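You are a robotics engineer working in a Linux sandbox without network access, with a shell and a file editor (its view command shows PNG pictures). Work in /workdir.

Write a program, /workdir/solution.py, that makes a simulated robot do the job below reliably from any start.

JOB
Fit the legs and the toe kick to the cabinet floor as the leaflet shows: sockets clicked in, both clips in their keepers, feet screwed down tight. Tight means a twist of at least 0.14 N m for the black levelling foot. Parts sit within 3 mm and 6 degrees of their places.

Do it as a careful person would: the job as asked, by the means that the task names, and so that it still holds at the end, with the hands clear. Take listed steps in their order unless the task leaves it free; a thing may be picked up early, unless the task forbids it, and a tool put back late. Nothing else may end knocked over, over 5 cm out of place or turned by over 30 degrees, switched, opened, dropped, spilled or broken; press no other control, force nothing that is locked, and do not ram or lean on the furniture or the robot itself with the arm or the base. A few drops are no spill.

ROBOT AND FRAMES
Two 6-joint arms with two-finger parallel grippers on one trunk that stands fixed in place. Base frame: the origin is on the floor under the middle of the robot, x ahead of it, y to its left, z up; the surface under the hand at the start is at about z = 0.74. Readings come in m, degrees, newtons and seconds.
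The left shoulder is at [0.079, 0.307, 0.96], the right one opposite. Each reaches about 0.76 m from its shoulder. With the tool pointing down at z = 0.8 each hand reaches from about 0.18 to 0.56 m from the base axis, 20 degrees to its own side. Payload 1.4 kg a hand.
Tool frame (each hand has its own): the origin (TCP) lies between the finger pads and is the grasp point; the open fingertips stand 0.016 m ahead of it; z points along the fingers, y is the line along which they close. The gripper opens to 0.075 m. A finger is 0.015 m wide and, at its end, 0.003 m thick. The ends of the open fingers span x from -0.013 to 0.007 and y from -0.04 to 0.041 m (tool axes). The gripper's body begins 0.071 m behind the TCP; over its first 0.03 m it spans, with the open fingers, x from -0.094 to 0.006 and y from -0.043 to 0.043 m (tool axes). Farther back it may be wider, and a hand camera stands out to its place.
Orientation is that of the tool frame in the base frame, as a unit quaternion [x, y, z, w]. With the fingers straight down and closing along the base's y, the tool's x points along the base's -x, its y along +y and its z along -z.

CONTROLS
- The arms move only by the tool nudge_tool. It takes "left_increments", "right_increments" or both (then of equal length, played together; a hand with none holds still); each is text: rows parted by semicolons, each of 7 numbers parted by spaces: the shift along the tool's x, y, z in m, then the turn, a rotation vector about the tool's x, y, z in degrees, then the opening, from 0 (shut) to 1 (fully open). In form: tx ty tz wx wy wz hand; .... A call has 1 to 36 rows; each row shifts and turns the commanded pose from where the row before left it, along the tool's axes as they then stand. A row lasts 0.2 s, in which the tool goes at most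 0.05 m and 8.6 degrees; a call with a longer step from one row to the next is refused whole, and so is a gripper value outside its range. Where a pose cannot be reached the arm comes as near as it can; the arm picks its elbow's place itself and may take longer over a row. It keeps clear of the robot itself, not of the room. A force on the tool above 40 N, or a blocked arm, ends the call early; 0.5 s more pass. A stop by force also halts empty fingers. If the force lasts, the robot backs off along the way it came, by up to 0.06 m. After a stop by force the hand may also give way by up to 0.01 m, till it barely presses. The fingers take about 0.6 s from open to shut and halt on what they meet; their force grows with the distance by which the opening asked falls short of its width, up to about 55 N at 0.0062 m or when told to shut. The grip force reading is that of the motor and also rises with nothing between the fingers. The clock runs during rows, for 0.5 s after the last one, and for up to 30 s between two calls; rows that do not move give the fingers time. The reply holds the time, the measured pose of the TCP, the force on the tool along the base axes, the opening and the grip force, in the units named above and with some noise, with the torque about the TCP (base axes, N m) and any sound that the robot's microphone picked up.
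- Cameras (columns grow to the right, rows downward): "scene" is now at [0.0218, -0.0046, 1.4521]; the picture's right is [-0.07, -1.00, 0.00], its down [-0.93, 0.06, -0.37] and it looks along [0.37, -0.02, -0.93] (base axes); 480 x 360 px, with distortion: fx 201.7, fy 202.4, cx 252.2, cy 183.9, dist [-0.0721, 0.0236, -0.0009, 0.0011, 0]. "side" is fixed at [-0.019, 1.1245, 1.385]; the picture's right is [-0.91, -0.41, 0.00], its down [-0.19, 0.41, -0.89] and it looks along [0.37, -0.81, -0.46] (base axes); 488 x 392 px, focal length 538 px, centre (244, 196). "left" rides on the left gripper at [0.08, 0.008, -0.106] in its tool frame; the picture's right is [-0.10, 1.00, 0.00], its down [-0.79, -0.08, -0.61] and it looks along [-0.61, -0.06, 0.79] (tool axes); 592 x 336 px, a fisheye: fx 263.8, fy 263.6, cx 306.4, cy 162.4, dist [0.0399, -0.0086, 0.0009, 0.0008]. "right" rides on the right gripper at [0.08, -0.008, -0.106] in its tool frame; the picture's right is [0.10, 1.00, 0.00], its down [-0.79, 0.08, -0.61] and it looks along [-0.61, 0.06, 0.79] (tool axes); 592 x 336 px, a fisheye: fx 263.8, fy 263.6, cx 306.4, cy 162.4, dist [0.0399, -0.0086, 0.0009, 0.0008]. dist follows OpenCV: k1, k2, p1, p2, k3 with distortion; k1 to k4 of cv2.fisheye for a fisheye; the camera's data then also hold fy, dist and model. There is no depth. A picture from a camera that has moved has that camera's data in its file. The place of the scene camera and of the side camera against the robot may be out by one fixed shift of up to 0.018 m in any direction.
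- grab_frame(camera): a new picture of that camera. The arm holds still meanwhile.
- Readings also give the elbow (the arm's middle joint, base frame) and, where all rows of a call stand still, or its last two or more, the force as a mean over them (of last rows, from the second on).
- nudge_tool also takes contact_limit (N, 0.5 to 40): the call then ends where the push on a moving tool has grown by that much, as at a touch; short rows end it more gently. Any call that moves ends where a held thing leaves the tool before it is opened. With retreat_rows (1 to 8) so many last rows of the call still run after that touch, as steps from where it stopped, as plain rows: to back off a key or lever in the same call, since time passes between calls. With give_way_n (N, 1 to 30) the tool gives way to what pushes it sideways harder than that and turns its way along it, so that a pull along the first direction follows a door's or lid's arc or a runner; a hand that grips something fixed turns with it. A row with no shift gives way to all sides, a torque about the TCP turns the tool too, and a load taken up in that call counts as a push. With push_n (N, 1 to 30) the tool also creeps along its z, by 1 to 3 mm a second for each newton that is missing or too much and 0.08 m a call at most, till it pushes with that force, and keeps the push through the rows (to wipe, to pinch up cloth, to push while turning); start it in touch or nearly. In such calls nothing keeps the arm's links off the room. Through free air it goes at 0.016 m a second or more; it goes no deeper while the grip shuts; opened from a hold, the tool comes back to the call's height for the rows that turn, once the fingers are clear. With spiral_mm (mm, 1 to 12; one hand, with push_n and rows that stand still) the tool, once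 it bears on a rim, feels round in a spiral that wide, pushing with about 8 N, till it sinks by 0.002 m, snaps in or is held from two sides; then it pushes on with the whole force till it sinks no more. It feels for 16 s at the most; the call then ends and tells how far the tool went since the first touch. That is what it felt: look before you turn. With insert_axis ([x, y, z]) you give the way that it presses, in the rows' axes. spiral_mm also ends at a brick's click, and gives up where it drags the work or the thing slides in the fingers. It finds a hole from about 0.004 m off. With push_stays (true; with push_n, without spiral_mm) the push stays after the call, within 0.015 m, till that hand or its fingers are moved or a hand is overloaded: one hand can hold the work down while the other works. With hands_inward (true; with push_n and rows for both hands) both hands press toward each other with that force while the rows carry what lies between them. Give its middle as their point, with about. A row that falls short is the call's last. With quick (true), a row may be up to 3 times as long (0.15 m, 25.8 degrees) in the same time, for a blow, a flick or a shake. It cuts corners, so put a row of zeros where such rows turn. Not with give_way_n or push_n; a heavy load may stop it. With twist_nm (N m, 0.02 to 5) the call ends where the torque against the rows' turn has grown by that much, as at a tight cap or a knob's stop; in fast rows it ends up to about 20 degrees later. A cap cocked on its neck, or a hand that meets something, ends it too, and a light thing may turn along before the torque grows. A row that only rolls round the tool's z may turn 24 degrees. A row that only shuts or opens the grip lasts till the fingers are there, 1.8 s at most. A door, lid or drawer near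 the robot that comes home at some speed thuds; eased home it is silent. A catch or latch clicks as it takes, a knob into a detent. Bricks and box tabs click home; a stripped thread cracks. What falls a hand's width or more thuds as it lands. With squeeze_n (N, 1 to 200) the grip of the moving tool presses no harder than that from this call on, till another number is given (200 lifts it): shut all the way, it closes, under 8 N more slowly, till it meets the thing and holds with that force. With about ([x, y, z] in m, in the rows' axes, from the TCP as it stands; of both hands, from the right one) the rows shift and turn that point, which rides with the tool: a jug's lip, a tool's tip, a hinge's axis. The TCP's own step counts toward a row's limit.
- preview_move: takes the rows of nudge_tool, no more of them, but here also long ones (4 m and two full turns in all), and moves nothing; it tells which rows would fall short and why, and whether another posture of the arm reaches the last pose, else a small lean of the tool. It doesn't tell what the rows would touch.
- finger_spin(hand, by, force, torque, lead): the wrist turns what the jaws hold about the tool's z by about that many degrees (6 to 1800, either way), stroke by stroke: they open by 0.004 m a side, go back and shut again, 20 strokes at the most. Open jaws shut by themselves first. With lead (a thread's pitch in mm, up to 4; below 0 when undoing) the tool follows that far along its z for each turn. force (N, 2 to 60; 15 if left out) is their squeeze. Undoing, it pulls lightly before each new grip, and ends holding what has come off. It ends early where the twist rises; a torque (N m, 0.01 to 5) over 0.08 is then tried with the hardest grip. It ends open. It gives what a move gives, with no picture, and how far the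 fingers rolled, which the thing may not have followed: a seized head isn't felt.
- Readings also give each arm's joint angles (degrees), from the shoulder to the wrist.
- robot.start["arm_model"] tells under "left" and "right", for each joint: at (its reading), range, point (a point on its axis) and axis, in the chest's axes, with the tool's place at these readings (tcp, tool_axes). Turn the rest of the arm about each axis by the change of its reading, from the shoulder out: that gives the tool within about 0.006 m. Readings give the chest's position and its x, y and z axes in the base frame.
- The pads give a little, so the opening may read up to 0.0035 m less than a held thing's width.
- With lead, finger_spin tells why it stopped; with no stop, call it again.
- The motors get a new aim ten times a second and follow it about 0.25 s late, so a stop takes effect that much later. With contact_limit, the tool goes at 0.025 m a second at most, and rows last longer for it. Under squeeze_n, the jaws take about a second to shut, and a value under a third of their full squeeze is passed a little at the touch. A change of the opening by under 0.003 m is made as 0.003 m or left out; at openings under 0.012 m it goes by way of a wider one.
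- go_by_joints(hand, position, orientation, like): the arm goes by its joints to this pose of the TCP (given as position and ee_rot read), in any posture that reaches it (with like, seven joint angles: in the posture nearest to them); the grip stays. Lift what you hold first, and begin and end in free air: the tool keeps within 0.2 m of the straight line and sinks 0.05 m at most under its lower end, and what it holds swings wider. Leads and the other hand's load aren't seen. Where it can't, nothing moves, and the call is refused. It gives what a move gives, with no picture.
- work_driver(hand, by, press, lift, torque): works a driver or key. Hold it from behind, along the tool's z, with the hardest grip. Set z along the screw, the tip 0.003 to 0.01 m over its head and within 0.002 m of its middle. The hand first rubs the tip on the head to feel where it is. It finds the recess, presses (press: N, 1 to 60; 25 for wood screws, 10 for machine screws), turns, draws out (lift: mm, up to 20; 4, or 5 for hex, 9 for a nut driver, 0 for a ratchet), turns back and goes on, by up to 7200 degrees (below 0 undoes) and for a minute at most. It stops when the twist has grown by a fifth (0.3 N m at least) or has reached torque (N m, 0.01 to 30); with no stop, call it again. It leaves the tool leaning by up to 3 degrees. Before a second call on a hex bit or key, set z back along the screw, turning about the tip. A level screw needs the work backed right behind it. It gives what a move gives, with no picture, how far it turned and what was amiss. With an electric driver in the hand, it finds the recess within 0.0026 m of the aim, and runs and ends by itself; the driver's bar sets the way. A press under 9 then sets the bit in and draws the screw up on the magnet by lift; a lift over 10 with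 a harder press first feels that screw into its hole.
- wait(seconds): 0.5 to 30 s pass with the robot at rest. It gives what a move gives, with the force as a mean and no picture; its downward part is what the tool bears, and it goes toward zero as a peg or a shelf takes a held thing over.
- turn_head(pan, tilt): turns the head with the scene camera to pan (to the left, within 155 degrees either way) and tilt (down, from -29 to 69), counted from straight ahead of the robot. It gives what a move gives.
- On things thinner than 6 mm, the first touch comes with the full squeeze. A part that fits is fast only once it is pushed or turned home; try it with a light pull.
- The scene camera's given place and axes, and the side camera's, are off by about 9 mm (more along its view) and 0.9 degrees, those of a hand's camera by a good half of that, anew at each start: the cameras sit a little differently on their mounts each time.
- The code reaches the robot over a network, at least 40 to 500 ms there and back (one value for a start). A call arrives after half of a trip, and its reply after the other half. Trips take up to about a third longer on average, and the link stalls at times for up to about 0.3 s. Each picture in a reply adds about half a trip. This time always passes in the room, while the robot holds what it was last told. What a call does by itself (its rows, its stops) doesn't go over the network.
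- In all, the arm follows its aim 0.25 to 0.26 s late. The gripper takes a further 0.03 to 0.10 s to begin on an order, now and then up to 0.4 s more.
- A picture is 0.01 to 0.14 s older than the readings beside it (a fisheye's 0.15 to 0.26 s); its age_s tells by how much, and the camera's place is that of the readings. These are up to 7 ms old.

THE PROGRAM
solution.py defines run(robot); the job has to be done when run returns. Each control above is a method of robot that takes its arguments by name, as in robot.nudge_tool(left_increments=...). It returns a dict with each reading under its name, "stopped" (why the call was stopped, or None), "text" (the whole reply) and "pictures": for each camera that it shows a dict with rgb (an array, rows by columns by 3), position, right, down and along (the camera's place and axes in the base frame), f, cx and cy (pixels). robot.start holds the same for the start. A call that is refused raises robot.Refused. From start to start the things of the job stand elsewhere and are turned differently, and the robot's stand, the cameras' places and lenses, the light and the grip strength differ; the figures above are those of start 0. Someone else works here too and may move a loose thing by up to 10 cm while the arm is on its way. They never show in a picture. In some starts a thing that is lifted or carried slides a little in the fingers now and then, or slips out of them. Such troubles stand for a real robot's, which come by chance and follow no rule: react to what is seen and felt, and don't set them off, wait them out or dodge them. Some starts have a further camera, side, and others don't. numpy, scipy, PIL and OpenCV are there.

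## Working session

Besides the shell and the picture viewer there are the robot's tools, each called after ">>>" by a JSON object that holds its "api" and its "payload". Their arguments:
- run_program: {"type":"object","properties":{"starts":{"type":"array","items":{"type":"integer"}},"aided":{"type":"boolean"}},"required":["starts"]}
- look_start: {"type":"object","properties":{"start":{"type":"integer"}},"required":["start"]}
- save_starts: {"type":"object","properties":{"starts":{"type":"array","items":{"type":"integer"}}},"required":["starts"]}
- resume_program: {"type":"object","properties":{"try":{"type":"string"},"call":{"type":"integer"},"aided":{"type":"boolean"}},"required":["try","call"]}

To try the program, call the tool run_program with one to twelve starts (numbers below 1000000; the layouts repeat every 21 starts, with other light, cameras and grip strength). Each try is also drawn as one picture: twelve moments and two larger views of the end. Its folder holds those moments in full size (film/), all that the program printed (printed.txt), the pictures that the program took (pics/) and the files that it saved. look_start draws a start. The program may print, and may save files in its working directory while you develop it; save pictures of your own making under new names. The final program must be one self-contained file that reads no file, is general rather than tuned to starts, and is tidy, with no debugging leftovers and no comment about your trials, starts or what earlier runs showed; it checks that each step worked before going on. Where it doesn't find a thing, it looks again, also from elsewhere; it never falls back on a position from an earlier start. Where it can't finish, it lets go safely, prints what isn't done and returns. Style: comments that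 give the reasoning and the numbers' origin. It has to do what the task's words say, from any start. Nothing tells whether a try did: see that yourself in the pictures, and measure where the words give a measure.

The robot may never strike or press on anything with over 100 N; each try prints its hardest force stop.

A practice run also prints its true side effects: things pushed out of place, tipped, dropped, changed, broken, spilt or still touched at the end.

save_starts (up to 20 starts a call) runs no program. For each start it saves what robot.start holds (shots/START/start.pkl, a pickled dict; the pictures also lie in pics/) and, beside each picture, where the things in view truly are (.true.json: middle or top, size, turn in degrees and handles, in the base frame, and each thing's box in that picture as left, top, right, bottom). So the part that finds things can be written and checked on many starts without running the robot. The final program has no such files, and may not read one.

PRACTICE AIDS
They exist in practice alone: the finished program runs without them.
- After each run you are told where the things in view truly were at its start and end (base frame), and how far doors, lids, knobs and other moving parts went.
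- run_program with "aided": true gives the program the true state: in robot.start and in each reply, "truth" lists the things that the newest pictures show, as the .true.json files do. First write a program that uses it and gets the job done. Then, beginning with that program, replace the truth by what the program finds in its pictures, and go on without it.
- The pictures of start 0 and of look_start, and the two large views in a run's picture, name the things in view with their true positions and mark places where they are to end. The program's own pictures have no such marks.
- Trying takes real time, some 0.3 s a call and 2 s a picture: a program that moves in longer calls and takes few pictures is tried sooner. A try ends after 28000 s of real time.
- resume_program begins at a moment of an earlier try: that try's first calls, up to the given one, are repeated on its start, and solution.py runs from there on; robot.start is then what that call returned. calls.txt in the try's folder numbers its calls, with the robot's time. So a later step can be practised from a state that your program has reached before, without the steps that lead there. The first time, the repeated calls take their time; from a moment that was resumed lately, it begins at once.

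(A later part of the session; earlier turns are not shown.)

```bash
cd /workdir && cat src/p9_job.py
```

```text
# ---------------------------------------------------------------------------------- handling

class Handler(Planner):
    """Taking, carrying and putting down."""

    def approach(self, plan):
        """Hover, look and plan anew, until a picture from right above bears the plan out.
        If something hides the part from there, a picture from the side has to do."""
        above, proofs = None, []
        for loyalty in (1, 2, 3, 5, 8, 8, 8, 8):
            move = plan()
            self.intent, thing = (move, loyalty), move.thing
            distance, angle = gap(move.arm.pose, move.hover)
            count = len(self.loose(thing.kind))
            if above is None or distance > 0.02 or angle > 20:
                move.arm.travel(move.hover, FULL_OPENING)
                above = self.picture(move.arm.name)
                self.see_panel(above)
                self.review(above, thing)
            elif thing.seen_in in (above.number, *proofs):
                self.intent = None
                return move
            else:
                above = None
                for view in self.views(thing.middle, 0.12, thing, count=1):
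                    self.review(view, thing)
                    proofs.append(view.number)
            if len(self.loose(thing.kind)) < count and thing.kind in self.missing():
                self.last_loss = thing.middle
                raise Trouble(f"a {thing.kind.name} is no longer where it was")
        raise Trouble(f"no good view of a {thing.kind.name}")

    def close_on(self, move):
        """Go down from the hover and shut the fingers. By how much the tool missed its pose."""
        arm, thing, obstacles = move.arm, move.thing, Obstacles(self.heights([move.thing]))
        # As wide as the things around allow; the robot judges its way by the present opening.
        openings = np.minimum(move.width + GAPE * np.array([2.5, 2, 1.5, 1]), FULL_OPENING)
        levels = [min(3, arm.clearance(move.pick[None], opening, obstacles)[0]) for opening in openings]
        opening = openings[np.argmax(levels)] if max(levels) else move.width + 0.6 * GAPE
        arm.send([], opening, rest=2)
        # The tool rests up to a centimetre off its aim, so it settles before the tips pass the top.
        arm.settle(move.raised(move.top + 0.006), within=0.002, degrees=2, tries=3)
        # Fingers that stop too wide have caught a socket's plate or a holder, and try higher up.
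        for height in (0, 0.003):
            arm.settle(move.raised(height), within=0.0015, degrees=1.5, tries=4)
            missed = untwist(inverse(move.pick) @ arm.pose)
            if norm(missed[:3]) > 0.007:
                raise Trouble(f"the fingers do not get down to the {thing.kind.name}")
            stopped = arm.send([], 0, rest=2, squeeze_n=200)["stopped"]
            excess = arm.width - move.width + 0.0015
            if abs(excess) < 0.005 and not stopped:
                return missed
            if excess < 0 or height:
                raise Trouble(f"the fingers closed to {arm.width:.3f} m on the {thing.kind.name}")
            arm.send([], opening, rest=3)

    def grasp(self, move, lift=HOVER):
        arm, thing, missed = move.arm, move.thing, self.close_on(move)
        arm.load_from = thing.pose
        # The pads centre the part and square it up, but leave it free to turn about their line.
        thing.holder, thing.X = arm, inverse(move.pick @ twist(missed * [1, 0, 1, 0, 1, 0])) @ thing.pose
        arm.load_width, arm.load_as_taken = move.width, thing.X
        thing.cov = spread_in(spread((1.5, 0.7, 1.5), (1.5, 2, 3)), shift(-PAD) @ thing.X)
        if thing.kind is BOARDS:
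            # From within its own plane the camera cannot tell the board's height and slope.
            thing.cov = spread_in(spread((0.5, 0.7, 0.5), (0.7, 0.2, 2)), shift(-PAD) @ thing.X)
        arm.follow([shift(h * lift * UP) @ arm.pose for h in (0.2, 0.5, 1)], rest=0)

    def watch(self, thing, view):
        """Measure panel and held part in one picture; the part may have slid in the fingers."""
        panel_seen = self.see_panel(view)
        slacks = [spread(0.2, 0.15), spread((0.2, 1, 0.2), (3, 0.2, 3))] if thing.kind is BOARDS else \
            [spread((0.5, 0.3, 0.5), (0.5, 1, 0.5)), spread((4, 1, 4), (3, 12, 3))]
        if not self.see(view, thing, *(spread_in(slack, shift(-PAD) @ thing.X) for slack in slacks)):
            raise Trouble(f"the {thing.kind.name} is not in the fingers as it should be")
        return panel_seen

    def holding_at(self, thing, target):
        """The tool's pose, near its present one, that brings its load to a target."""
        tools = target @ thing.kind.alike @ inverse(thing.X)
        return min(tools, key=lambda M: gap(M, thing.holder.pose)[1])

    def let_go(self, thing, holder):
        arm = thing.holder
        arm.send([], arm.load_width + GAPE, rest=3)
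        thing.hand_to(holder)
        thing.cov = thing.cov + spread(1.5, 1.5)
        self.withdraw(arm)

    def withdraw(self, arm):
        """Straight up, or as far up as the arm reaches."""
        arm.send([arm.as_read(shift(h * UP) @ arm.pose) for h in (0.01, 0.025, HOVER)], rest=2)

    def lower(self, thing, most):
        """Go down in small steps until the thing is felt to stand."""
        arm, borne = thing.holder, []
        for _ in range(int(most / 0.002)):
            arm.send([shift(-0.002 * UP) @ arm.aim], rest=2)
            borne.append(arm.force[2])
            # The first step only turns the joints' friction round.
            if borne[-1] > min(borne[1:], default=np.inf) + (6 if thing.kind is BOARDS else 4):
                return

    def set_down(self, move):
        arm, thing, target, height = move.arm, move.thing, move.target, 0.008
        points, floor = thing.kind.points, self.support(target[:3, 3])
        arm.travel(shift(0.025 * UP) @ move.place)
        view = self.picture(arm.name)
        try:
            self.watch(thing, view)
        except Trouble:
            # How it hangs is not known then, so the feeling for the table starts higher up.
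            height = 0.025
        else:
            self.review(view)
            if self.heights()[cells(carry(target, points))].max() > floor + 0.004:
                raise Trouble(f"the place for the {thing.kind.name} is no longer free")
        # The hand makes up for the lean that the part has taken, if it can, but not for its heading.
        righted = twist([0, 0, 0, *np.cross((move.place @ thing.X)[:3, 2], target[:3, 2])])
        for turn in (righted, LEVEL):
            hanging = carry(turn @ move.place @ thing.X, points)
            way = carry(target, points).mean(0) - hanging.mean(0)
            pose = shift([*way[:2], floor + height - hanging[:, 2].min()]) @ turn @ move.place
            if joint_room(arm.joints_at(pose)) > 0 and gap(pose, move.place)[1] < 15:
                break
        arm.settle(pose, thing.tip, 0.003, 2, tries=2)
        self.lower(thing, height + 0.014)
        if carry(thing.pose, points)[:, 2].min() > floor + height + 0.002:
            self.withdraw(arm)
            raise Trouble(f"something is under the {thing.kind.name}")
        self.let_go(thing, None)
        # The pressing hand reads deeper than it is.
        thing.put(shift(self.sunk(thing.kind, thing.pose) * UP) @ thing.pose)

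    def hook_in(self, drag):
        """A stretched arm comes to rest some 3 mm off at random, so it may need several goes."""
        arm, entry = drag.arm, drag.raised(drag.top + 0.006)
        arm.send([], 0, rest=2, squeeze_n=200)
        for _ in range(3):
            arm.settle(entry, FINGERTIP, 0.0015, 2, tries=8)
            if norm(arm.off(entry, FINGERTIP)[:3]) < 0.0025:
                arm.anchor(arm.pose)
                return arm.work(FINGERTIP, [(pose, 0 * UP) for pose in between(entry, drag.pick, 3)], rest=2)
        raise Trouble(f"the fingers do not get to the {drag.thing.kind.name}")

    def draw_nearer(self, drag):
        arm, thing = drag.arm, drag.thing
        if drag.width:
            self.close_on(drag)
            arm.anchor(arm.pose)
        else:
            self.hook_in(drag)
        # As the joints turn back, their friction makes the hand bear down with some 3 N. That keeps
        # a hook in a socket, but would overturn the light clip.
        arm.work(FINGERTIP, [(pose, 3 * UP * (thing.kind is CLIPS)) for pose in drag.track], rest=2)
        # Should the part stay where it is, the next try will be another.
        arm.mishaps.append(drag.pick)
        arm.send([], drag.width + GAPE * (drag.width > 0), rest=3)
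        self.withdraw(arm)
        # It may have tipped or stayed behind, so it is found anew.
        self.things.remove(thing)
        self.last_loss = thing.middle + drag.way
        for view in self.views(self.last_loss, 0.12, count=1):
            self.review(view)

    def put_aside(self, thing, reserved=()):
        """A closer look may replace a thing by a new entry, so it is known by its place."""
        def plan():
            there = [other for other in self.loose() if norm(other.middle - thing.middle) < 0.04]
            if not there:
                raise Trouble(f"the {thing.kind.name} is not there")
            return self.plan_aside(min(there, key=lambda other: norm(other.middle - thing.middle)), reserved)

        self.carry_out(self.approach(plan))

    def carry_out(self, move):
        if isinstance(move, Drag):
            return self.draw_nearer(move)
        self.grasp(move)
        if move.final:
            move.arm.travel(shift((move.thing.kind.stroke + 0.025) * UP) @ move.place)
        else:
            self.set_down(move)

    def bring(self, kind, seat):
        """Take a part and carry it over its seat, if need be putting it down on the way."""
        for _ in range(7):
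            other = next((thing for thing in self.loose()
                          if thing.kind is not kind and self.lies_on(thing, kind, self.panel @ seat)), None)
            if other:
                self.put_aside(other)
                continue
            self.search(lambda: [kind] * (not self.loose(kind)))
            move = self.approach(lambda: self.plan(kind, self.panel @ seat))
            self.carry_out(move)
            if move.final:
                return move.thing
        raise Trouble(f"the {kind.name} cannot be brought to its seat")

    def endangered(self, thing):
        """Whether a part is out of reach, or will be once others are fitted, and can be fetched now."""
        if thing.kind not in (LEGS, CLIPS, FEET) or self.access(thing, self.heights_when_fitted(thing)).costs.min() \
                < min(self.access(thing).costs.min() + 3, 99):
            return False
        try:
            return bool(self.plan_aside(thing))
        except Trouble:
            return False

    def gather(self):
        for _ in range(6):
            thing = next(filter(self.endangered, self.loose()), None)
            if thing is None:
                return
            self.put_aside(thing)

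    # -- moving the panel

    def draw_panel(self, way):
        """Clear the way, then pull with a hand on each near socket, so that it does not turn."""
        track = [(PANEL_ROOM, pose) for pose in (self.panel, shift(way) @ self.panel)]
        room = np.zeros(MAP_SHAPE, np.float32)
        for shape, pose in track:
            stamp(room, shape, pose)
        for _ in self.things[:]:
            thing = next((t for t in self.loose() if room[cells(carry(t.pose, t.kind.points))].any()), None)
            if thing:
                self.put_aside(thing, track)
        sockets = sorted((t for t in self.things if t.kind is SOCKETS and t.done), key=lambda t: t.middle[0])
        for arm in self.arms.values():
            arm.park()
        for arm in self.arms.values():
            socket = max(sockets[:2], key=lambda t: arm.side * t.middle[1])
            access = Access([arm], SOCKETS, socket.pose, Obstacles(self.heights([socket])))
            move = cheapest("no hand can pull the panel", [Move([arm], socket, access, access, access.costs + SOCKETS.costs)])
            arm.follow(arm.route(move.hover, FULL_OPENING), FULL_OPENING, rest=2)
            self.see_panel(self.picture(arm.name))
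            self.close_on(move)
            arm.anchor(arm.pose)
        holds = {arm: arm.pose for arm in self.arms.values()}
        # It slides at about 10 N; the hands take turns, 6 mm at a time.
        for share in np.linspace(0, 1, 2 + int(norm(way) / 0.006)):
            for arm, hold in holds.items():
                arm.work(PAD, [(shift(share * way) @ hold, 5 * unit(way))], rest=0)
        moved = np.mean([carry(arm.pose, PAD) - carry(hold, PAD) for arm, hold in holds.items()], 0)
        for arm, hold in holds.items():
            arm.work(PAD, [(shift(moved) @ hold, 0 * UP)])
        for arm in holds:
            arm.send([], FULL_OPENING, rest=3)
            self.withdraw(arm)
        self.panel_moved(moved)

    def push_panel(self, way):
        """Push it away with the flat of the shut fingers, on the middle of its near edge."""
        across = self.panel[:3, 1] * np.sign(self.panel[0, 1])
        edge = self.panel[:3, 3] - 0.124 * unit(way) / (unit(way) @ across) - 0.012 * UP
        poses = hand_pose(edge, np.degrees(np.arctan2(across[1], across[0])) + [90, -90], 0) @ shift(-2 * PAD)
        arm, pose = max(itertools.product(self.arms.values(), poses), key=lambda choice: joint_room(
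            choice[0].joints_at(shift(np.outer((0, 1), way)) @ choice[1])).min())
        back = shift(-0.015 * unit(way))
        arm.travel(shift(HOVER * UP) @ back @ pose, FULL_OPENING)
        self.see_panel(self.picture(arm.name))
        arm.send([], 0, rest=2, squeeze_n=200)
        arm.settle(back @ pose, within=0.002, degrees=2, tries=3)
        arm.anchor(back @ pose)
        arm.work(PAD, [(pose, force * unit(way)) for force in (0, 3, 6, 9)]
                 + [(shift(s * way) @ pose, 12 * unit(way)) for s in np.linspace(0, 1, 2 + int(norm(way) / 0.004))])
        moved = carry(arm.pose, 2 * PAD) - carry(pose, 2 * PAD)
        arm.work(PAD, [(shift(moved) @ M @ pose, 0 * UP) for M in (LEVEL, back)])
        self.withdraw(arm)
        self.panel_moved(moved)

    def panel_moved(self, moved):
        self.calibration.panel = shift(moved * [1, 1, 0]) @ self.calibration.panel
        self.calibration.loosen_panel(6, 2)
        self.inspect_panel()


# ----------------------------------------------------------------------------------- fitting

# Of the foot's thread, from its fall per turn.
PITCH = 0.0025
# N m as read. The joints' friction may make up half of it, which leaves well over 0.14.
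TIGHT = 0.45
# The opening in which the fingers pass round the foot's disc.
ROUND_THE_FOOT = 0.064


class Sweep:
    """The longest clockwise turn about a seat's axis that an arm can make with a grasp."""

    STEP = 7.5

    def __init__(self, arm, seat, grasp, obstacles):
        self.arm, self.seat, self.grasp = arm, seat, grasp
< truncated lines 298-420 >
...[:, 2]
            if (self.keeper_errors(board, seat) < (0.0008, 0.0006)).all() and np.abs(heights - 0.004).max() < 0.002:
                break
            arm.come_again(0.4 * arm.off(goal, board.tip), board.tip)
        self.let_go(board, self.calibration)
        return board

    def fit_clip(self, seat):
        """Slide the ring down its leg. If the tongue lands on the keeper's rim, turn it a little,
        or push the ring across its play on the leg."""
        board, clip = self.in_seat(BOARDS, self.seats(BOARDS)[0]), self.bring(CLIPS, seat)
        x, y, _ = min(carry(inverse(seat) @ board.X, KEEPERS), key=norm)
        arm, goal = clip.holder, self.enter(clip, seat @ rot(2, np.clip(np.degrees(x / -y), -2, 2)), (2.5,))
        across = y - carry(inverse(seat) @ self.seats(BOARDS)[0], KEEPERS)[0, 1]
        push = np.copysign(0.0025, across)
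        # Only a board that has stayed in its place has the tongue in its keeper.
        board.done = False
        arm.work(clip.tip, [(shift(h * UP) @ goal, -UP) for h in (0.045, 0.035, 0.025, 0.017)], rest=0)
        for turn, aside in ((0, np.clip(2 * across, -0.002, 0.002)), (2, push), (-2, push), (0, -push), (4, 0), (-4, 0)):
            tried = goal @ clip.X @ shift([0, aside, 0]) @ rot(2, turn) @ inverse(clip.X)
            arm.work(clip.tip, [(shift(h * UP) @ tried, -f * UP)
                                for h, f in ((0.015, 0), (0.011, 1), (0.008, 1), (0.005, 1), (0.002, 2), (0, 3))], rest=2)
            if arm.height_over(goal, clip.tip) < 0.0042:
                return self.let_go(clip, self.calibration)
            arm.work(clip.tip, [(shift(h * UP) @ tried, 0 * UP) for h in (0.01, 0.016)])
        raise Trouble("the clip's tongue does not go into its keeper")

    def fit_foot(self, seat):
        """Stand the stud in the leg, where it sinks 5 mm before it meets the thread."""
        foot = self.bring(FEET, seat)
        self.enter(foot, seat, (2.5,), 0.005)
        foot.holder.send([shift(0.001 * UP) @ foot.holder.aim])
        self.let_go(foot, self.calibration)
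        foot.X = seat @ shift((FEET.stroke - 0.005) * UP)

    # -- screwing

    def screw_down(self, foot, seat):
        """Turn the foot down stroke by stroke, with the arm and grasp that sweep farthest."""
        obstacles = Obstacles(self.heights([foot]))
        sweep = min((Sweep(arm, seat, grasp, obstacles) for arm in self.arms.values()
                     for grasp in FEET.grasps[(tilt(FEET.grasps) > 125) & (FEET.costs == 0)]), key=lambda sweep: sweep.cost)
        arm, first, height = sweep.arm, sweep.headings[0], (foot.X - seat)[2, 3]
        if len(sweep.headings) < 3:
            raise Trouble("no hand can turn the foot")
        arm.travel(sweep.pose(first, 0.04), FULL_OPENING)
        view = self.picture(arm.name)
        if not self.measure(foot, view) or norm((foot.X - seat)[:2, 3]) > 0.006:
            self.check(foot, seat @ shift(height * UP), 0.006, 12)
        arm.settle(sweep.pose(first, height + 0.018), sweep.tip, 0.002, 2, tries=2)
        unseen = 360
        for _ in range(int(2400 / np.ptp(sweep.headings))):
            arm.settle(sweep.pose(first, height), sweep.tip, tries=3)
            if unseen > 180:
                # A look now and then tells whether the thread draws the foot down as it should.
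                height, unseen = self.foot_height(foot, sweep, height), 0
                arm.settle(sweep.pose(first, height), sweep.tip, tries=2)
            arm.anchor(sweep.pose(first, height))
            tight, now, height = self.stroke(sweep, height)
            if tight:
                height = self.foot_height(foot, sweep, height)
                self.withdraw(arm)
                if height > 0.0025:
                    raise Trouble("the foot jams before it is down")
                return
            arm.work(sweep.tip, [(sweep.pose(p, height), 0 * UP) for p in sweep.way(now, first)])
            unseen += first - now
        raise Trouble("the foot does not come tight")

    def foot_height(self, foot, sweep, expected):
        """How far the foot stands above its seat, seen from between the open fingers."""
        foot.X, foot.cov = sweep.seat @ shift(expected * UP), spread((1.5, 1.5, 0.5), (0.5, 0.5, 0))
        self.measure(foot, self.picture(sweep.arm.name))
        return max(0, (foot.X - sweep.seat)[2, 3])

    def stroke(self, sweep, height):
        """Grip, turn and open. Whether the foot came tight, and the heading and height reached."""
        arm, first, now = sweep.arm, sweep.headings[0], sweep.headings[0]
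        # The leg stands loose in its socket; lifted halfway, a twist throws it out. So the hand
        # bears down by as much as its aim lies above it, and more if it still rises.
        lowered = least = max((arm.aim - arm.read_pose)[2, 3] - 0.002, 0)
        gripped_at = carry(arm.pose, sweep.tip)[2] - height

        def sunk(heading):
            return max(0, height - (first - heading) / 360 * PITCH)

        def turn(headings, push, **options):
            nonlocal lowered
            reply = arm.work(sweep.tip, [(sweep.pose(p, sunk(p) - lowered), -push * UP) for p in headings], **options)
            risen = carry(arm.pose, sweep.tip)[2] - gripped_at - sunk(headings[-1])
            lowered = max(lowered, least + 1.5 * (risen - 0.001))
            return reply

        def tighten():
            """Against the thread's end each further degree adds about 0.1 N m."""
            for more in np.arange(1.5, 14, 1.5):
                turn([now - more], 1, rest=2, squeeze_n=28)
                if arm.torque[2] > TIGHT and arm.send([], rest=3) and arm.torque[2] > TIGHT:
                    return True
            return False

        # The thread ends abruptly. The pads, squeezing 14 N, slip at about 0.5 N m and so spare
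        # it; the stop on twist, which friction can also set off, keeps the slipping short.
        # That stop needs the turn in pieces, as it takes its direction from the whole call.
        arm.send([], 0, rest=2, squeeze_n=14)
        tight, limits, last = False, [0.07, 0.14, 0.25], sweep.headings[-1]
        while limits and now > last and not tight and abs(arm.width - FEET.widths[0]) < 0.005:
            start, now = now, max(now - (120 if sunk(now) > 0.003 else 45), last)
            if turn(sweep.way(start, now), 2, twist_nm=limits[0])["short"] or arm.torque[2] > 0.2:
                now, limits = sweep.reached(), limits[1:]
                tight = tighten()
                now = sweep.reached()
                if not tight:
                    arm.send([], rest=1, squeeze_n=14)
        # The fingers open while they still twist, so that nothing turns the foot back.
        arm.send([], ROUND_THE_FOOT, rest=3)
        return tight, now, sunk(now)

    # -- checking

    def in_seat(self, kind, seat):
        return next((thing for thing in self.things if thing.kind is kind and thing.holder is self.calibration
                     and norm((thing.X - seat)[:2, 3]) < 0.04), None)

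    def measure(self, thing, view):
        """Measure a fitted part against the panel."""
        return self.see_panel(view) and self.see(view, thing, spread(1, 1), spread(4, 6), least=0.45)

    def check(self, thing, seat, within, degrees):
        """See that a part is in its place; if it is not, it counts as loose again."""
        def pictures():
            # The hand that has just let go sees it from above, unless the board is in the way.
            for arm in self.arms.values():
                if norm(arm.pose[:3, 3] - thing.middle) < 0.1 and thing.kind is not CLIPS:
                    yield self.picture(arm.name)
            yield from self.views(thing.middle, 0.09, thing)

        seen = 0
        for view in pictures():
            if self.measure(thing, view):
                X = min(inverse(seat) @ thing.X @ thing.kind.alike, key=lambda X: gap(X, LEVEL)[1])
                angle = tilt(X) if thing.kind in (LEGS, FEET) else gap(X, LEVEL)[1]
                # A distance from the camera is less sure than a direction; least so that of a clip,
                # whose tongue is hidden, and which was felt to go down.
                middle = thing.kind.shape.middle
                off, sight = carry(X, middle) - middle, unit(carry(inverse(self.panel @ seat), view.pose[:3, 3]) - middle)
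                off -= (0.72 if thing.kind is CLIPS else 0.4) * (off @ sight) * sight
                if norm(off) < within and angle < degrees:
                    return
                seen += 1
        thing.hand_to(None)
        if not seen:
            self.things.remove(thing)
        raise Trouble(f"the {thing.kind.name} is not in its place")

    def measure_board(self, board):
        """Look across both ends of the board; only they and the keepers show a slide along it."""
        slides = shift(grid((-15, 15), (0, 0), (0, 0), 1.5))
        board.cov = board.cov + spread((4, 1, 0), (0, 0, 0.3))
        for end in carry(self.panel, mm((-150, -85, 30), (150, -85, 30))):
            if not any(self.see_standing(view, board, slides)
                       for view in self.views(end, 0.1, count=2, facing=self.panel[:3, 1])):
                self.things.remove(board)
                raise Trouble("the toe kick is not where it was put")


# --------------------------------------------------------------------------------------- job

class Job(Fitter):
    def open_steps(self):
        """The seats whose part is not yet fitted and checked, in the leaflet's order. Far seats
        come first, as the hand has to lean over the near ones to reach them."""
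        return [(kind, seat) for kind in LEAFLET_ORDER
                for seat in sorted(self.seats(kind), key=lambda X: -(self.panel @ X)[0, 3])
                if not getattr(self.in_seat(kind, seat), "done", False)]

    def prepare(self):
        self.inspect()
        self.search(self.missing)
        self.gather()

    def make_reachable(self):
        """Fingers can only hold the toe kick upright, and so they reach less far than for the rest."""
        for _ in range(3):
            way = self.panel_way()
            if way is None:
                return
            self.draw_panel(way)

    def restore_panel(self):
        """Put the panel back; it stops 15 mm short, as the leaflet may stand right behind."""
        for _ in range(3):
            way = (self.panel_start - self.panel)[:3, 3] * [1, 1, 0]
            if way[0] < 0.035:
                return
            self.push_panel(way - 0.015 * unit(way))
        raise Trouble("the panel does not go back to its place")

    def step(self, kind, seat):
        # The panel lies loose and creeps a little under each push.
        self.calibration.loosen_panel(0.5, 0.1)
        if kind is LEGS and not any(thing.kind is LEGS and thing.done for thing in self.things):
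            self.make_reachable()
        if kind is BOARDS or self.in_seat(kind, seat) is None:
            {SOCKETS: self.fit_socket, LEGS: self.fit_leg, BOARDS: self.fit_board,
             CLIPS: self.fit_clip, FEET: self.fit_foot}[kind](seat)
        thing = self.in_seat(kind, seat)
        if kind is FEET:
            self.screw_down(thing, seat)
        elif kind is not BOARDS:
            # The job allows 3 mm and 6 degrees. A socket that has clicked can be nowhere else.
            self.check(thing, seat, *((0.005, 8) if kind is SOCKETS else (0.003, 5.5)))
        if kind not in (BOARDS, CLIPS):
            thing.X = seat
        thing.done = True

    def recover(self):
        """Open empty hands before they move, put down what is held, and take stock."""
        for arm in self.arms.values():
            if arm.load is None and not arm.opening:
                arm.send([], max(arm.width + GAPE, 0.04), rest=3)
        for arm in self.arms.values():
            # Only a panel that has moved is worth taking a part past the table's edge, out of
            # the head's view. With the long board a hand cannot get there at all.
            if arm.load and arm.load.kind is not BOARDS and self.see_panel(self.picture(arm.name)) is False:
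                self.look_round()
            if arm.load:
                self.set_down(self.plan_aside(arm.load))
        self.look_round()

    def attempt(self, action, *arguments):
        """Whether an action goes through. Whatever stops it, the hands must stay in control."""
        try:
            action(*arguments)
            return True
        except Exception as trouble:
            self.note(trouble)
            return False

    def note(self, trouble):
        print(f"Setback: {trouble}.")
        self.intent = None
        for arm in self.arms.values():
            if not arm.parked:
                arm.mishaps.append(arm.pose)

    def work(self):
        """Go on with the first open step; after a mishap take stock and try again."""
        self.panel_start = self.panel
        setbacks, fewest, in_order = 0, np.inf, self.attempt(self.prepare)
        while self.open_steps() and setbacks < 10:
            setbacks += 1
            if len(self.open_steps()) < fewest:
                setbacks, fewest = 0, len(self.open_steps())
                for arm in self.arms.values():
                    arm.mishaps.clear()
            elif setbacks % 3 == 2:
                # What is believed of the parts may be at fault, so they get a close look anew.
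                for thing in self.loose(self.open_steps()[0][0]):
                    thing.seen_from = 1
            in_order = (in_order or self.attempt(self.recover)) and self.attempt(self.step, *self.open_steps()[0])
        if not self.open_steps() and not any(self.attempt(self.restore_panel) for _ in range(2)):
            print("Not done: the panel lies nearer to the robot than it did.")

    def clear_away(self, arm):
        """What is still held is stood on whatever lies under it, never dropped."""
        if arm.load:
            self.lower(arm.load, 0.3)
            self.let_go(arm.load, None)
        elif not arm.parked:
            arm.send([], max(arm.width, arm.opening, 0.064), rest=3)
            arm.send([shift(0.03 * UP) @ arm.read_pose])
        arm.park()

    def finish(self):
        if any(arm.load for arm in self.arms.values()):
            self.attempt(self.recover)
        for arm in self.arms.values():
            if not any(self.attempt(self.clear_away, arm) for _ in range(3)):
                print(f"Not done: the {arm.name} hand is not back at the robot's side.")
        for kind, seat in self.open_steps():
            print(f"Not done: the {kind.name} at {np.round(seat[:2, 3], 3)} m from the panel's middle.")


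def run(robot):
    job = Job(robot)
    # What the head does not make out straight ahead, it may when turned.
    if not any(job.attempt(job.begin, pan) for pan in (0, 15, -15)):
        print("Not done: anything, as the table could not be made out.")
        return
    job.work()
    job.finish()
```

```bash
cd /workdir && sed -n 296,424p src/p9_job.py
```

```text
    def __init__(self, arm, seat, grasp, obstacles):
        self.arm, self.seat, self.grasp = arm, seat, grasp
        self.tip = inverse(grasp)[:3, 3]
        headings = -np.arange(0, 720, self.STEP)
        tools = self.pose(headings, 0)
        free = np.minimum(*(joint_room(arm.joints_at(self.pose(headings, h))) for h in (0, 0.04))) > 4
        free[free] = arm.clearance(tools[free], ROUND_THE_FOOT, obstacles) >= 2
        runs = [list(run) for ok, run in itertools.groupby(range(len(free)), free.__getitem__) if ok]
        self.headings = headings[max(runs, key=len, default=[0])]
        # Strokes for the thread's 3.6 turns, and a leaning tool is less exact.
        self.cost = 1300 / (np.ptp(self.headings) + 1) + ((180 - tilt(grasp)) / 25) ** 2 + 2 * arm.parked

    def pose(self, heading, height):
        return shift(height * UP) @ self.arm.scene.panel @ self.seat @ rot(2, heading) @ self.grasp

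    def way(self, start, end):
        return np.linspace(start, end, 2 + int(abs(end - start) / self.STEP))

    def reached(self):
        """The heading at which the tool is now."""
        middle = self.headings.mean()
        return middle + np.degrees(untwist(self.arm.pose @ inverse(self.pose(middle, 0)))[5])


class Fitter(Handler):
    """The leaflet's steps. A seat is a pose in the panel's frame."""

    def line_up(self, thing, target, height, within, degrees=1.0):
        """Bring a held part to a height over a target in the panel's frame."""
        arm = thing.holder
        if not self.watch(thing, self.picture(arm.name)):
            raise Trouble("the panel is not where it was")
        goal = self.holding_at(thing, self.panel @ target)
        slid = norm(carry(thing.X, thing.kind.shape.middle) - carry(arm.load_as_taken, thing.kind.shape.middle))
        if joint_room(arm.joints_at(goal)) < -1.5 or slid > 0.012 or tilt(inverse(arm.load_as_taken) @ thing.X) > 15:
            raise Trouble(f"as the {thing.kind.name} sits in the fingers, it cannot be fitted")
        arm.settle(shift(height * UP) @ goal, thing.tip, within, degrees, tries=5)
        arm.anchor(shift(height * UP) @ goal)
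        return goal

    def enter(self, thing, seat, stirs, depth=0.009):
        """Get a part's tip into the mouth of its seat, and to some depth."""
        arm, stroke = thing.holder, thing.kind.stroke
        # A foot that dips into its leg while it is lined up can catch there and pull the leg out.
        above = stroke + 0.0035 * (thing.kind is FEET)
        self.line_up(thing, seat, above + 0.007, 0.002)
        # A camera measures worst along its view, so later tries go a little short and long.
        sight = unit(carry(inverse(self.panel @ seat) @ arm.pose, CAMERA_PLACE) * [1, 1, 0])
        for offset, stir in zip(mm(0, 0, 1.5, -1.5, -1.5, 1.5, -2.5, 2.5), itertools.cycle(stirs)):
            goal = self.line_up(thing, seat @ shift(offset * sight), above + 0.0025, 0.0008)

            def at(depth):
                return shift((stroke - depth) * UP) @ goal

            # The tip rests on the rim and is pushed sideways all round, under a load that eases
            # and grows again: at some moment it slides, and drops in. Stir is that push in N.
            k = np.arange(28 * (stir > 0))
            down, side = np.interp(k, (0, 17, 27), (7, 2, 7)), np.interp(k, (0, 6, 21, 27), (0.4, 1, 0.9, 0.3)) * stir
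            circling = [(at(0), (s * np.cos(a), s * np.sin(a), -f)) for a, s, f in zip(np.radians(60) * k, side, down)]
            arm.work(thing.tip, [(at(0), 0 * UP), (at(0.0015), 0 * UP)] + circling
                     + [(at(depth * share), -3 * UP) for share in (1 / 3, 2 / 3, 1)])
            if arm.height_over(at(depth), thing.tip) < min(0.0045, depth / 2):
                return goal
            arm.work(thing.tip, [(at(-h), 0 * UP) for h in (0, 0.003, 0.006)])
        raise Trouble(f"the {thing.kind.name} does not find its seat")

    def push_home(self, thing, goal, force):
        """Press ever harder until a snap is heard or the force is reached, then ease off."""
        arm, depth = thing.holder, thing.kind.stroke - 0.009
        moves = [(shift(h * UP) @ goal, -3 * UP) for h in np.linspace(depth, 0, 2 + int(depth / 0.006))]
        reached = 3
        for asked in range(min(force, 18), 55, 6):
            reply = arm.work(thing.tip, moves + [(goal, -f * UP) for f in np.arange(reached, asked + 1, 3)])
            moves, reached = [], asked
            if self.snapped or reply["short"] or arm.force[2] > force:
                break
        arm.work(thing.tip, [(goal, -f * UP) for f in np.linspace(reached, 2, 5)])

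    def fit_socket(self, seat):
        socket = self.bring(SOCKETS, seat)
        self.snapped = False
        self.push_home(socket, self.enter(socket, seat, (0, 3.5)), 33)
        if not self.snapped:
            raise Trouble("the socket does not click in")
        self.let_go(socket, self.calibration)

    def fit_leg(self, seat):
        leg = self.bring(LEGS, seat)
        self.snapped = False
        self.push_home(leg, self.enter(leg, seat, (0,)), 9)
        self.let_go(leg, self.calibration)

    def fit_board(self, seat):
        """Nothing guides the board, so it is put down by sight, measured, and set again until
        its keepers stand under the tongues' places; these have 1.5 mm of play."""
        for _ in range(6):
            board = self.in_seat(BOARDS, seat) or self.place_board(seat)
            self.measure_board(board)
            # Along the board a clip can make up for more by turning, and a fitted one proves it right.
            limits = [[0.0027, 0.003] if self.in_seat(CLIPS, X) else [0.0018, 0.0015] for X in self.seats(CLIPS)]
            if (self.keeper_errors(board, seat) < limits).all():
                return
            board.hand_to(None)
        raise Trouble("the toe kick does not come to stand in its place")

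    def keeper_errors(self, board, seat):
        """How far each keeper is from its place, along the board and across it."""
        return np.abs(carry(inverse(self.panel) @ board.pose, KEEPERS) - carry(seat, KEEPERS))[:, :2]

    def place_board(self, seat):
        near = any(gap(t.pose, self.panel @ seat)[0] < 0.02 and gap(t.pose, self.panel @ seat)[1] < 6
                   for t in self.loose(BOARDS))
        if near:
            # Lifted only a little, it may even have a clip in a keeper.
            move = self.approach(lambda: self.plan(BOARDS, self.panel @ seat))
            self.grasp(move, 0.008)
        board = move.thing if near else self.bring(BOARDS, seat)
        for clip in self.things:
            clip.done &= clip.kind is not CLIPS
        self.line_up(board, seat, 0.005 if near else 0.008, 0.002)
        arm, goal = board.holder, shift(0.004 * UP) @ self.line_up(board, seat, 0.004, 0.0012, 0.5)
        # Pressing it down would bend the wrist and push the board along by millimetres. So it is
        # lined up just above the panel, and slides the last bit as the fingers ease.
        for _ in range(30):
            heights = carry(inverse(self.panel) @ board.pose, KEEPERS)[:, 2]
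            if (self.keeper_errors(board, seat) < (0.0008, 0.0006)).all() and np.abs(heights - 0.004).max() < 0.002:
                break
            arm.come_again(0.4 * arm.off(goal, board.tip), board.tip)
        self.let_go(board, self.calibration)
```

```bash
cd /workdir && awk '/== STEP clip/ && !s {s=1} s' runs/083_start257/log.txt | head -130 | cut -c1-200
```

```text
 630 == STEP clip [469. 168.] call 481 t963 cpu103
 633 plan clip [626 340 750] left c10.3 g59 w0.5 lean30 room11 roll53 -> lean30 room16 roll100 [300 180 740] STAGE 2.8s
 637 picture 71 left call 485
 637   see True q0.55 s0.53 n58 c0.70 [-2.4  3.1 -2.9] [ 3.2 -2.3 -2. ] foot [565 457 759] t46
 638   add clip [630 342 749] t0
 640 plan clip [ 440 -328  750] right c9.3 g103 w0.5 lean0 room24 roll-36 -> lean0 room24 roll94 [320   0 740] STAGE 2.2s
 644 picture 72 right call 489
 645   learn panel_in q0.66 s0.66 n141 [1.3 0.2 1.2] [ 0.1  0.1 -0.1] off [-0.3  0.6  0.  -3.9  1.8  2.4] None
 645   add clip [ 440 -328  750] t2
 648 plan clip [ 440 -328  750] right c8.3 g103 w0.5 lean0 room24 roll-36 -> lean0 room24 roll94 [320   0 740] STAGE 2.6s
 650   settle 2 [0.2 0.5 0.8] [ 0.  -0.2 -0. ] F3
 650   settle 1 [0.1 0.2 0.6] [-0.6  0.2  0. ] F4
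 652 >> grasped clip w40.9 call 495
 658 picture 73 right call 499
 658   learn panel_in q0.89 s0.89 n335 [-0.7 -1.4 -1.2] [ 0.  -0.2  0.2] off [-0.4  0.5 -0.  -4.   1.6  2.2] None
 658   see True q0.74 s0.74 n188 c0.99 [0.2 0.5 0.1] [ 0.2 -0.1  0.3] clip [331   0 778] t1
 658 >> watch 73 q0.74 [ -90.6 -147.   -11.8] [  -0.9   -0.5 -179.8] no truth
 658   see True q0.66 s0.65 n46 c0.74 [-1.5 -0.3  0. ] [1.3 0.4 0. ] foot [339 312 756] t1
 659   settle 1 [-2.3  0.1 -0.6] [ 0.4  0.6 -1. ] F1
 663 >> lower 766.3:0.7 763.6:1.1 761.9:1.7 759.7:3.2 759.5:4.7 759.2:9.1 [ -89.4 -144.6  -40.2] [   0.8    0.9 -178.4]
 664 plan clip [334   0 750] left c3.0 g471 w0.5 lean1 room25 roll-93 -> lean0 room21 roll44 [469 168 780] final 0.0s
 670 picture 74 left call 512
 670   learn panel_in q0.90 s0.90 n276 [-0.5 -1.3 -1.8] [-0.2  0.1  0. ] off [-0.1  1.  -0.2  1.9  1.1 -0. ] None
 670   see True q0.77 s0.76 n170 c0.96 [ 0.1  2.2 -0.5] [-0.1 -0.3  1.1] clip [332   0 750] t1
 671 plan clip [332   0 750] left c3.0 g471 w0.5 lean0 room26 roll-92 -> lean0 room21 roll44 [469 168 780] final 0.0s
 672   settle 1 [-1.2  0.4  0.1] [ 0.3  0.  -0.4] F1
 672   settle 1 [-0.  -1.1  1.1] [ 0.  -0.2  0.2] F3
 674 >> grasped clip w40.8 call 517
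 680 picture 75 left call 521
 680   learn panel_in q0.79 s0.79 n423 [-1.4  0.9 -0.6] [-0.4  0.2  0.2] off [-0.2  1.  -0.1  2.   0.9 -0.1] None
 681   see True q0.69 s0.69 n182 c0.94 [-0.1 -0.9  0.7] [-0.1  0.9  0.1] clip [459 166 880] t0
 681 >> watch 75 q0.69 [ 1.9  0.4 90.2] [ 0.3  0.4 -0.9] no truth
 682   settle 2 [0.3 0.3 1.5] [-0.3 -0.1 -0.3] F2
 683 picture 76 left call 525
 683   learn panel_in q0.81 s0.80 n424 [ 1.6 -0.6 -0.1] [-0.3 -0.  -0.2] off [-0.1  0.9 -0.   2.   1.  -0. ] None
 683   see True q0.65 s0.65 n170 c0.94 [-0.   0.1  0.1] [ 0.5  0.1 -0.2] clip [459 168 857] t1
 683 >> watch 76 q0.65 [-1.1 -0.2 67.8] [0.5 0.5 2.3] no truth
 684   settle 1 [0.1 0.2 0.3] [ 0.2  0.1 -0.1] F1
 690 >>   work 527 [-4.2  0.5 51.1] [0.2 1.1 1.2] F [0.3 0.1 1. ] T [0.05, 0.0, 0.03] w40.8 z830.8
 691 >>   work 528 [-1.4 -0.1 17.7] [-0.   0.1  1.3] F [-0.3 -0.5  0.5] T [0.01, 0.06, 0.0] w40.8 z797.3
 693 >>   work 529 [0.7 0.2 2.4] [ 0.3 -0.2  1.6] F [ 2.7 -1.  10.3] T [0.18, -0.15, 0.01] w40.8 z782.0
 694 >>   work 530 [-0.3  0.  11.7] [ 0.1 -0.1  1.6] F [-0.2 -0.1 -1.8] T [-0.04, -0.03, 0.06] w40.8 z791.3
 696 >>   work 531 [-1.8 -0.5  2.3] [0.5 0.1 3.2] F [ 3.2 -0.7 10.9] T [0.19, -0.16, 0.04] w40.8 z781.9
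 697 >>   work 532 [-1.7 -0.6 10.6] [ 0.3 -0.   3.2] F [ 1.  -0.9 -2.4] T [-0.03, -0.04, -0.03] w40.8 z790.2
 699 >>   work 533 [-1.   1.7  5.8] [ 1.  -0.1  0.1] F [ 0.3  1.7 14.4] T [0.19, 0.4, 0.04] w40.8 z785.4
 700 >>   work 534 [-0.9  1.5 13.1] [ 0.9  0.4 -0.2] F [-0.6  0.  -1.8] T [0.0, -0.07, 0.04] w40.8 z792.7
 702 >>   work 535 [-1.6  2.8  4.6] [0.2 0.1 1. ] F [-0.3  0.6 12.5] T [0.23, 0.37, -0.04] w40.8 z784.2
 703 >>   work 536 [-1.6  3.4 11.5] [0.1 0.4 1. ] F [ 0.1  0.2 -2.9] T [0.0, -0.08, -0.02] w40.8 z791.2
 705 >>   work 537 [-2.4  2.2  3.9] [0.5 0.3 4.6] F [ 2.4  0.2 12.4] T [0.19, -0.16, 0.0] w40.8 z783.5
 706 >>   work 538 [-2.4  2.6 11.8] [0.4 0.4 4.7] F [ 4.5 -0.8 -2.1] T [-0.02, -0.02, -0.04] w40.8 z791.5
 709 >>   work 539 [-1.7  2.   5.4] [ 0.5  0.3 -2.1] F [ 1.6 -0.3  9.9] T [0.14, 0.31, 0.0] w40.8 z785.0
 710 >>   work 540 [-1.2  2.5 12.5] [ 0.3  0.3 -2.2] F [ 0.3  1.1 -2.7] T [-0.03, -0.05, 0.04] w40.8 z792.1
 710 !! TROUBLE the clip's tongue does not go into its keeper call 540 pic 76 attempt step fit_clip
 710 CHECKPOINT  540
 712 picture 77 left call 542
 712   learn panel_in q0.79 s0.79 n278 [ 1.1 -0.5  1.9] [-0.2 -0.2 -0.1] off [-0.1  1.  -0.1  1.9  1.2  0. ] None
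 713 plan clip [462 170 801] left c1.3 g0 w0.8 lean1 room19 roll29 -> lean1 room19 roll29 [500 280 746] STAGE 0.3s
 718 picture 78 left call 545
 718   learn panel_in q0.69 s0.69 n331 [-1.3  0.8 -0.4] [-0.1  0.2  0.1] off [-0.1  1.1 -0.   1.9  1.  -0.1] None
 719   see True q0.72 s0.71 n181 c0.98 [ 1.4 -1.9 -0.4] [-10.5  -6.4  -1.9] clip [490 279 786] t12
 719 >> watch 78 q0.72 [-109.8   27.7   -4.9] [-10.3  -6.3  -1.1] no truth
 720   add foot [420 322 756] t1
 722   settle 2 [-2.4  0.6 -1.5] [ 0.3  0.2 -0.1] F3
 727 >> lower 766.7:1.1 764.7:1.7 763.1:2.0 760.9:0.9 758.0:1.0 757.9:4.0 756.9:7.9 [-111.5   31.2  -41.4] [-0.  -0.2 -1.2]
 731 picture 79 scene call 558
 731   learn panel_in q0.93 s0.93 n508 [-0.4  0.  -0.7] [ 0.  -0.1  0. ] off  None
 731 CHECKPOINT  558
 731 == STEP toe kick [414.  39.] call 558 t1131 cpu115
 734 picture 80 left call 561
 734   learn panel_in q0.80 s0.79 n703 [ 0.  -0.4  0.1] [-0.3  0.1  0.2] off [-0.1  1.1 -0.   1.9  1.  -0.1] None
 736   see True q0.69 s0.62 n585 c0.59 [ 0.8 -0.7  0.6] [-0.7  0.  -0. ] toe kick [420  36 801] t1
 740 picture 81 right call 565
 741   learn panel_in q0.72 s0.72 n578 [ 1.8 -0.5 -2.1] [ 0.1 -0.3 -0.1] off [-0.3  0.6 -0.1 -4.   1.9  2.3] None
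 742   see True q0.71 s0.70 n460 c0.39 [-1.7  0.8 -0.1] [-0.3 -0.1 -0.1] toe kick [420  38 800] t0
 742 >> check_board [ 0.6  0.  -0.2] [-0.2 -0.1  0. ] no truth
 742 == result toe kick True [ 0.6  0.  -0.2] [-0.2 -0.1  0. ] no truth
 742 CHECKPOINT  565
 742 == STEP clip [469. 168.] call 565 t1150 cpu119
 742 plan clip [492 279 750] left c2.5 g288 w0.0 lean8 room23 roll1 -> lean7 room24 roll17 [469 168 780] final 0.0s
 747 picture 82 left call 569
 747   learn panel_in q0.70 s0.69 n390 [-1.1  1.6  0.6] [ 0.1 -0.2  0.1] off [-0.2  1.   0.   2.1  1.1 -0.1] None
 747   see True q0.63 s0.62 n48 c0.85 [ 3.8 -2.6  1.7] [0.7 0.3 0.2] foot [561 460 758] t47
 747   see True q0.68 s0.67 n52 c0.82 [-2.8 -0.7 -0.2] [ 1.6 -1.5 -0. ] foot [612 529 757] t2
 748   add clip [490 281 749] t0
 748 plan clip [490 282 750] left c2.5 g288 w0.0 lean8 room24 roll1 -> lean7 room24 roll17 [469 169 780] final 0.0s
 750   settle 2 [0.6 0.6 1. ] [ 0.4 -0.2 -0.2] F2
 751   settle 2 [ 0.2 -0.4 -0.2] [-0.1  0.   0.2] F3
 752 >> grasped clip w40.8 call 576
 755 picture 83 left call 579
 756   learn panel_in q0.78 s0.78 n460 [-0.1  0.  -0.5] [-0.   0.4  0.1] off [-0.1  0.9  0.   2.1  1.  -0. ] None
 756   see True q0.80 s0.80 n187 c0.96 [-0.2 -0.2  0.7] [0.5 0.4 0.7] clip [458 167 881] t0
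 756 >> watch 83 q0.80 [ 1.8 -0.9 91.2] [ 0.3 -0.   0.1] no truth
 759   settle 3 [-1.2 -0.3 -1.2] [-0.1 -0.1 -0.1] F2
 760 picture 84 left call 584
 760   learn panel_in q0.77 s0.76 n399 [ 1.1 -0.9 -0. ] [-0.2  0.  -0.2] off [-0.1  0.8  0.   2.   1.1  0.1] None
 761   see True q0.72 s0.72 n175 c0.95 [-0.2 -0.3  0.3] [0.1 0.4 0.3] clip [460 170 860] t1
 761 >> watch 84 q0.72 [-1.6  1.4 70.4] [0.1 0.6 1.2] no truth
 764   settle 3 [-0.7 -0.1 -0.5] [0.1 0.1 0.1] F1
 770 >>   work 588 [-2.6  1.2 52.8] [0.2 0.9 0.2] F [0.  0.4 0.9] T [0.04, 0.07, 0.01] w40.8 z832.4
 772 >>   work 589 [-1.9 -0.4 19.7] [0.1 0.7 0.2] F [-1.   0.1  0.6] T [0.01, 0.03, -0.03] w40.8 z799.3
 774 >>   work 590 [-0.6  2.1  2.5] [0.5 0.2 0.4] F [ 1.  -0.2  6.6] T [0.07, -0.04, 0.07] w40.8 z782.1
 778 picture 85 left call 595
 778   learn panel_in q0.86 s0.86 n556 [ 1.6 -2.3  0.3] [-0.3 -0.  -0.3] off [-0.   0.9  0.   1.8  1.3  0.2] None
 778   learn panel_in q0.86 s0.86 n568 [ 0.1 -0.1  0. ] [-0.1  0.1 -0. ] off [-0.   0.9  0.   1.8  1.3  0.2] None
 778   see True q0.74 s0.72 n53 c0.88 [-0.1 -1.9  2.4] [-1.3 -1.2  2.6] clip [459 168 796] t1
 778 >> measure 85 True q0.74 [0.  0.5 6.3] [-0.6 -1.1  2.8] no truth
 781 picture 86 left call 598
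 781   learn panel_in q0.85 s0.84 n423 [-1.7  1.2  0.1] [0.1 0.2 0.3] off [-0.2  1.   0.1  1.9  1.  -0.1] None
 781   learn panel_in q0.83 s0.83 n426 [-0.1  0.1 -0. ] [0. 0. 0.] off [-0.2  1.   0.1  1.9  1.  -0.2] None
 781   see True q0.73 s0.71 n55 c0.88 [ 1.8 -0.7  1.4] [-4.2 -0.2 -2.4] clip [459 167 798] t5
 781 >> measure 86 True q0.73 [ 1.8 -0.1  7.8] [-4.8 -1.4  0.4] no truth
 784 picture 87 left call 601
 785   learn panel_in q0.82 s0.82 n257 [ 2.1 -0.9  0.8] [-0.2 -0.4 -0.3] off [-0.1  0.9  0.1  2.   1.3  0.2] None
 785   learn panel_in q0.82 s0.81 n265 [ 0.1 -0.1  0.2] [-0.1 -0.2 -0.1] off [-0.1  0.9  0.1  2.   1.4  0.2] None
 785   see True q0.75 s0.74 n74 c0.85 [-2.6  0.6  0.1] [-1.7  1.5  0.4] clip [460 169 799] t7
 785 >> measure 87 True q0.75 [-0.8  0.5  7.7] [-6.6  0.1  0.7] no truth
 785 !! TROUBLE the clip is not in its place call 601 pic 87 attempt step check
 785 CHECKPOINT  601
 788 picture 88 scene call 603
 788   learn panel_in q0.93 s0.93 n506 [-0.1  0.3 -0.6] [ 0.  -0.1 -0. ] off  None
 793 picture 89 left call 606
 793   learn panel_in q0.73 s0.72 n225 [0.1 2.6 0.5] [ 0.3 -0.3 -0. ] off [-0.2  0.8  0.2  2.1  1.2 -0. ] None
 793   see True q0.77 s0.76 n56 c0.87 [2.5 1.5 1.2] [ 1.2 -0.7 -0. ] foot [614 530 759] t1
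 794   add clip [627 340 749] t1
 794 CHECKPOINT  606
 794 == STEP toe kick [413.  39.] call 606 t1237 cpu124
 797 picture 90 left call 609
 797   learn panel_in q0.77 s0.76 n681 [ 0.1 -1.5  0.6] [-0.3  0.2 -0. ] off [-0.1  0.8  0.1  1.8  1.2  0.1] None
 799   see True q0.68 s0.62 n555 c0.59 [ 1.8 -0.8  0.6] [-0.7  0.1  0.1] toe kick [419  36 800] t1
 803 picture 91 right call 613
```

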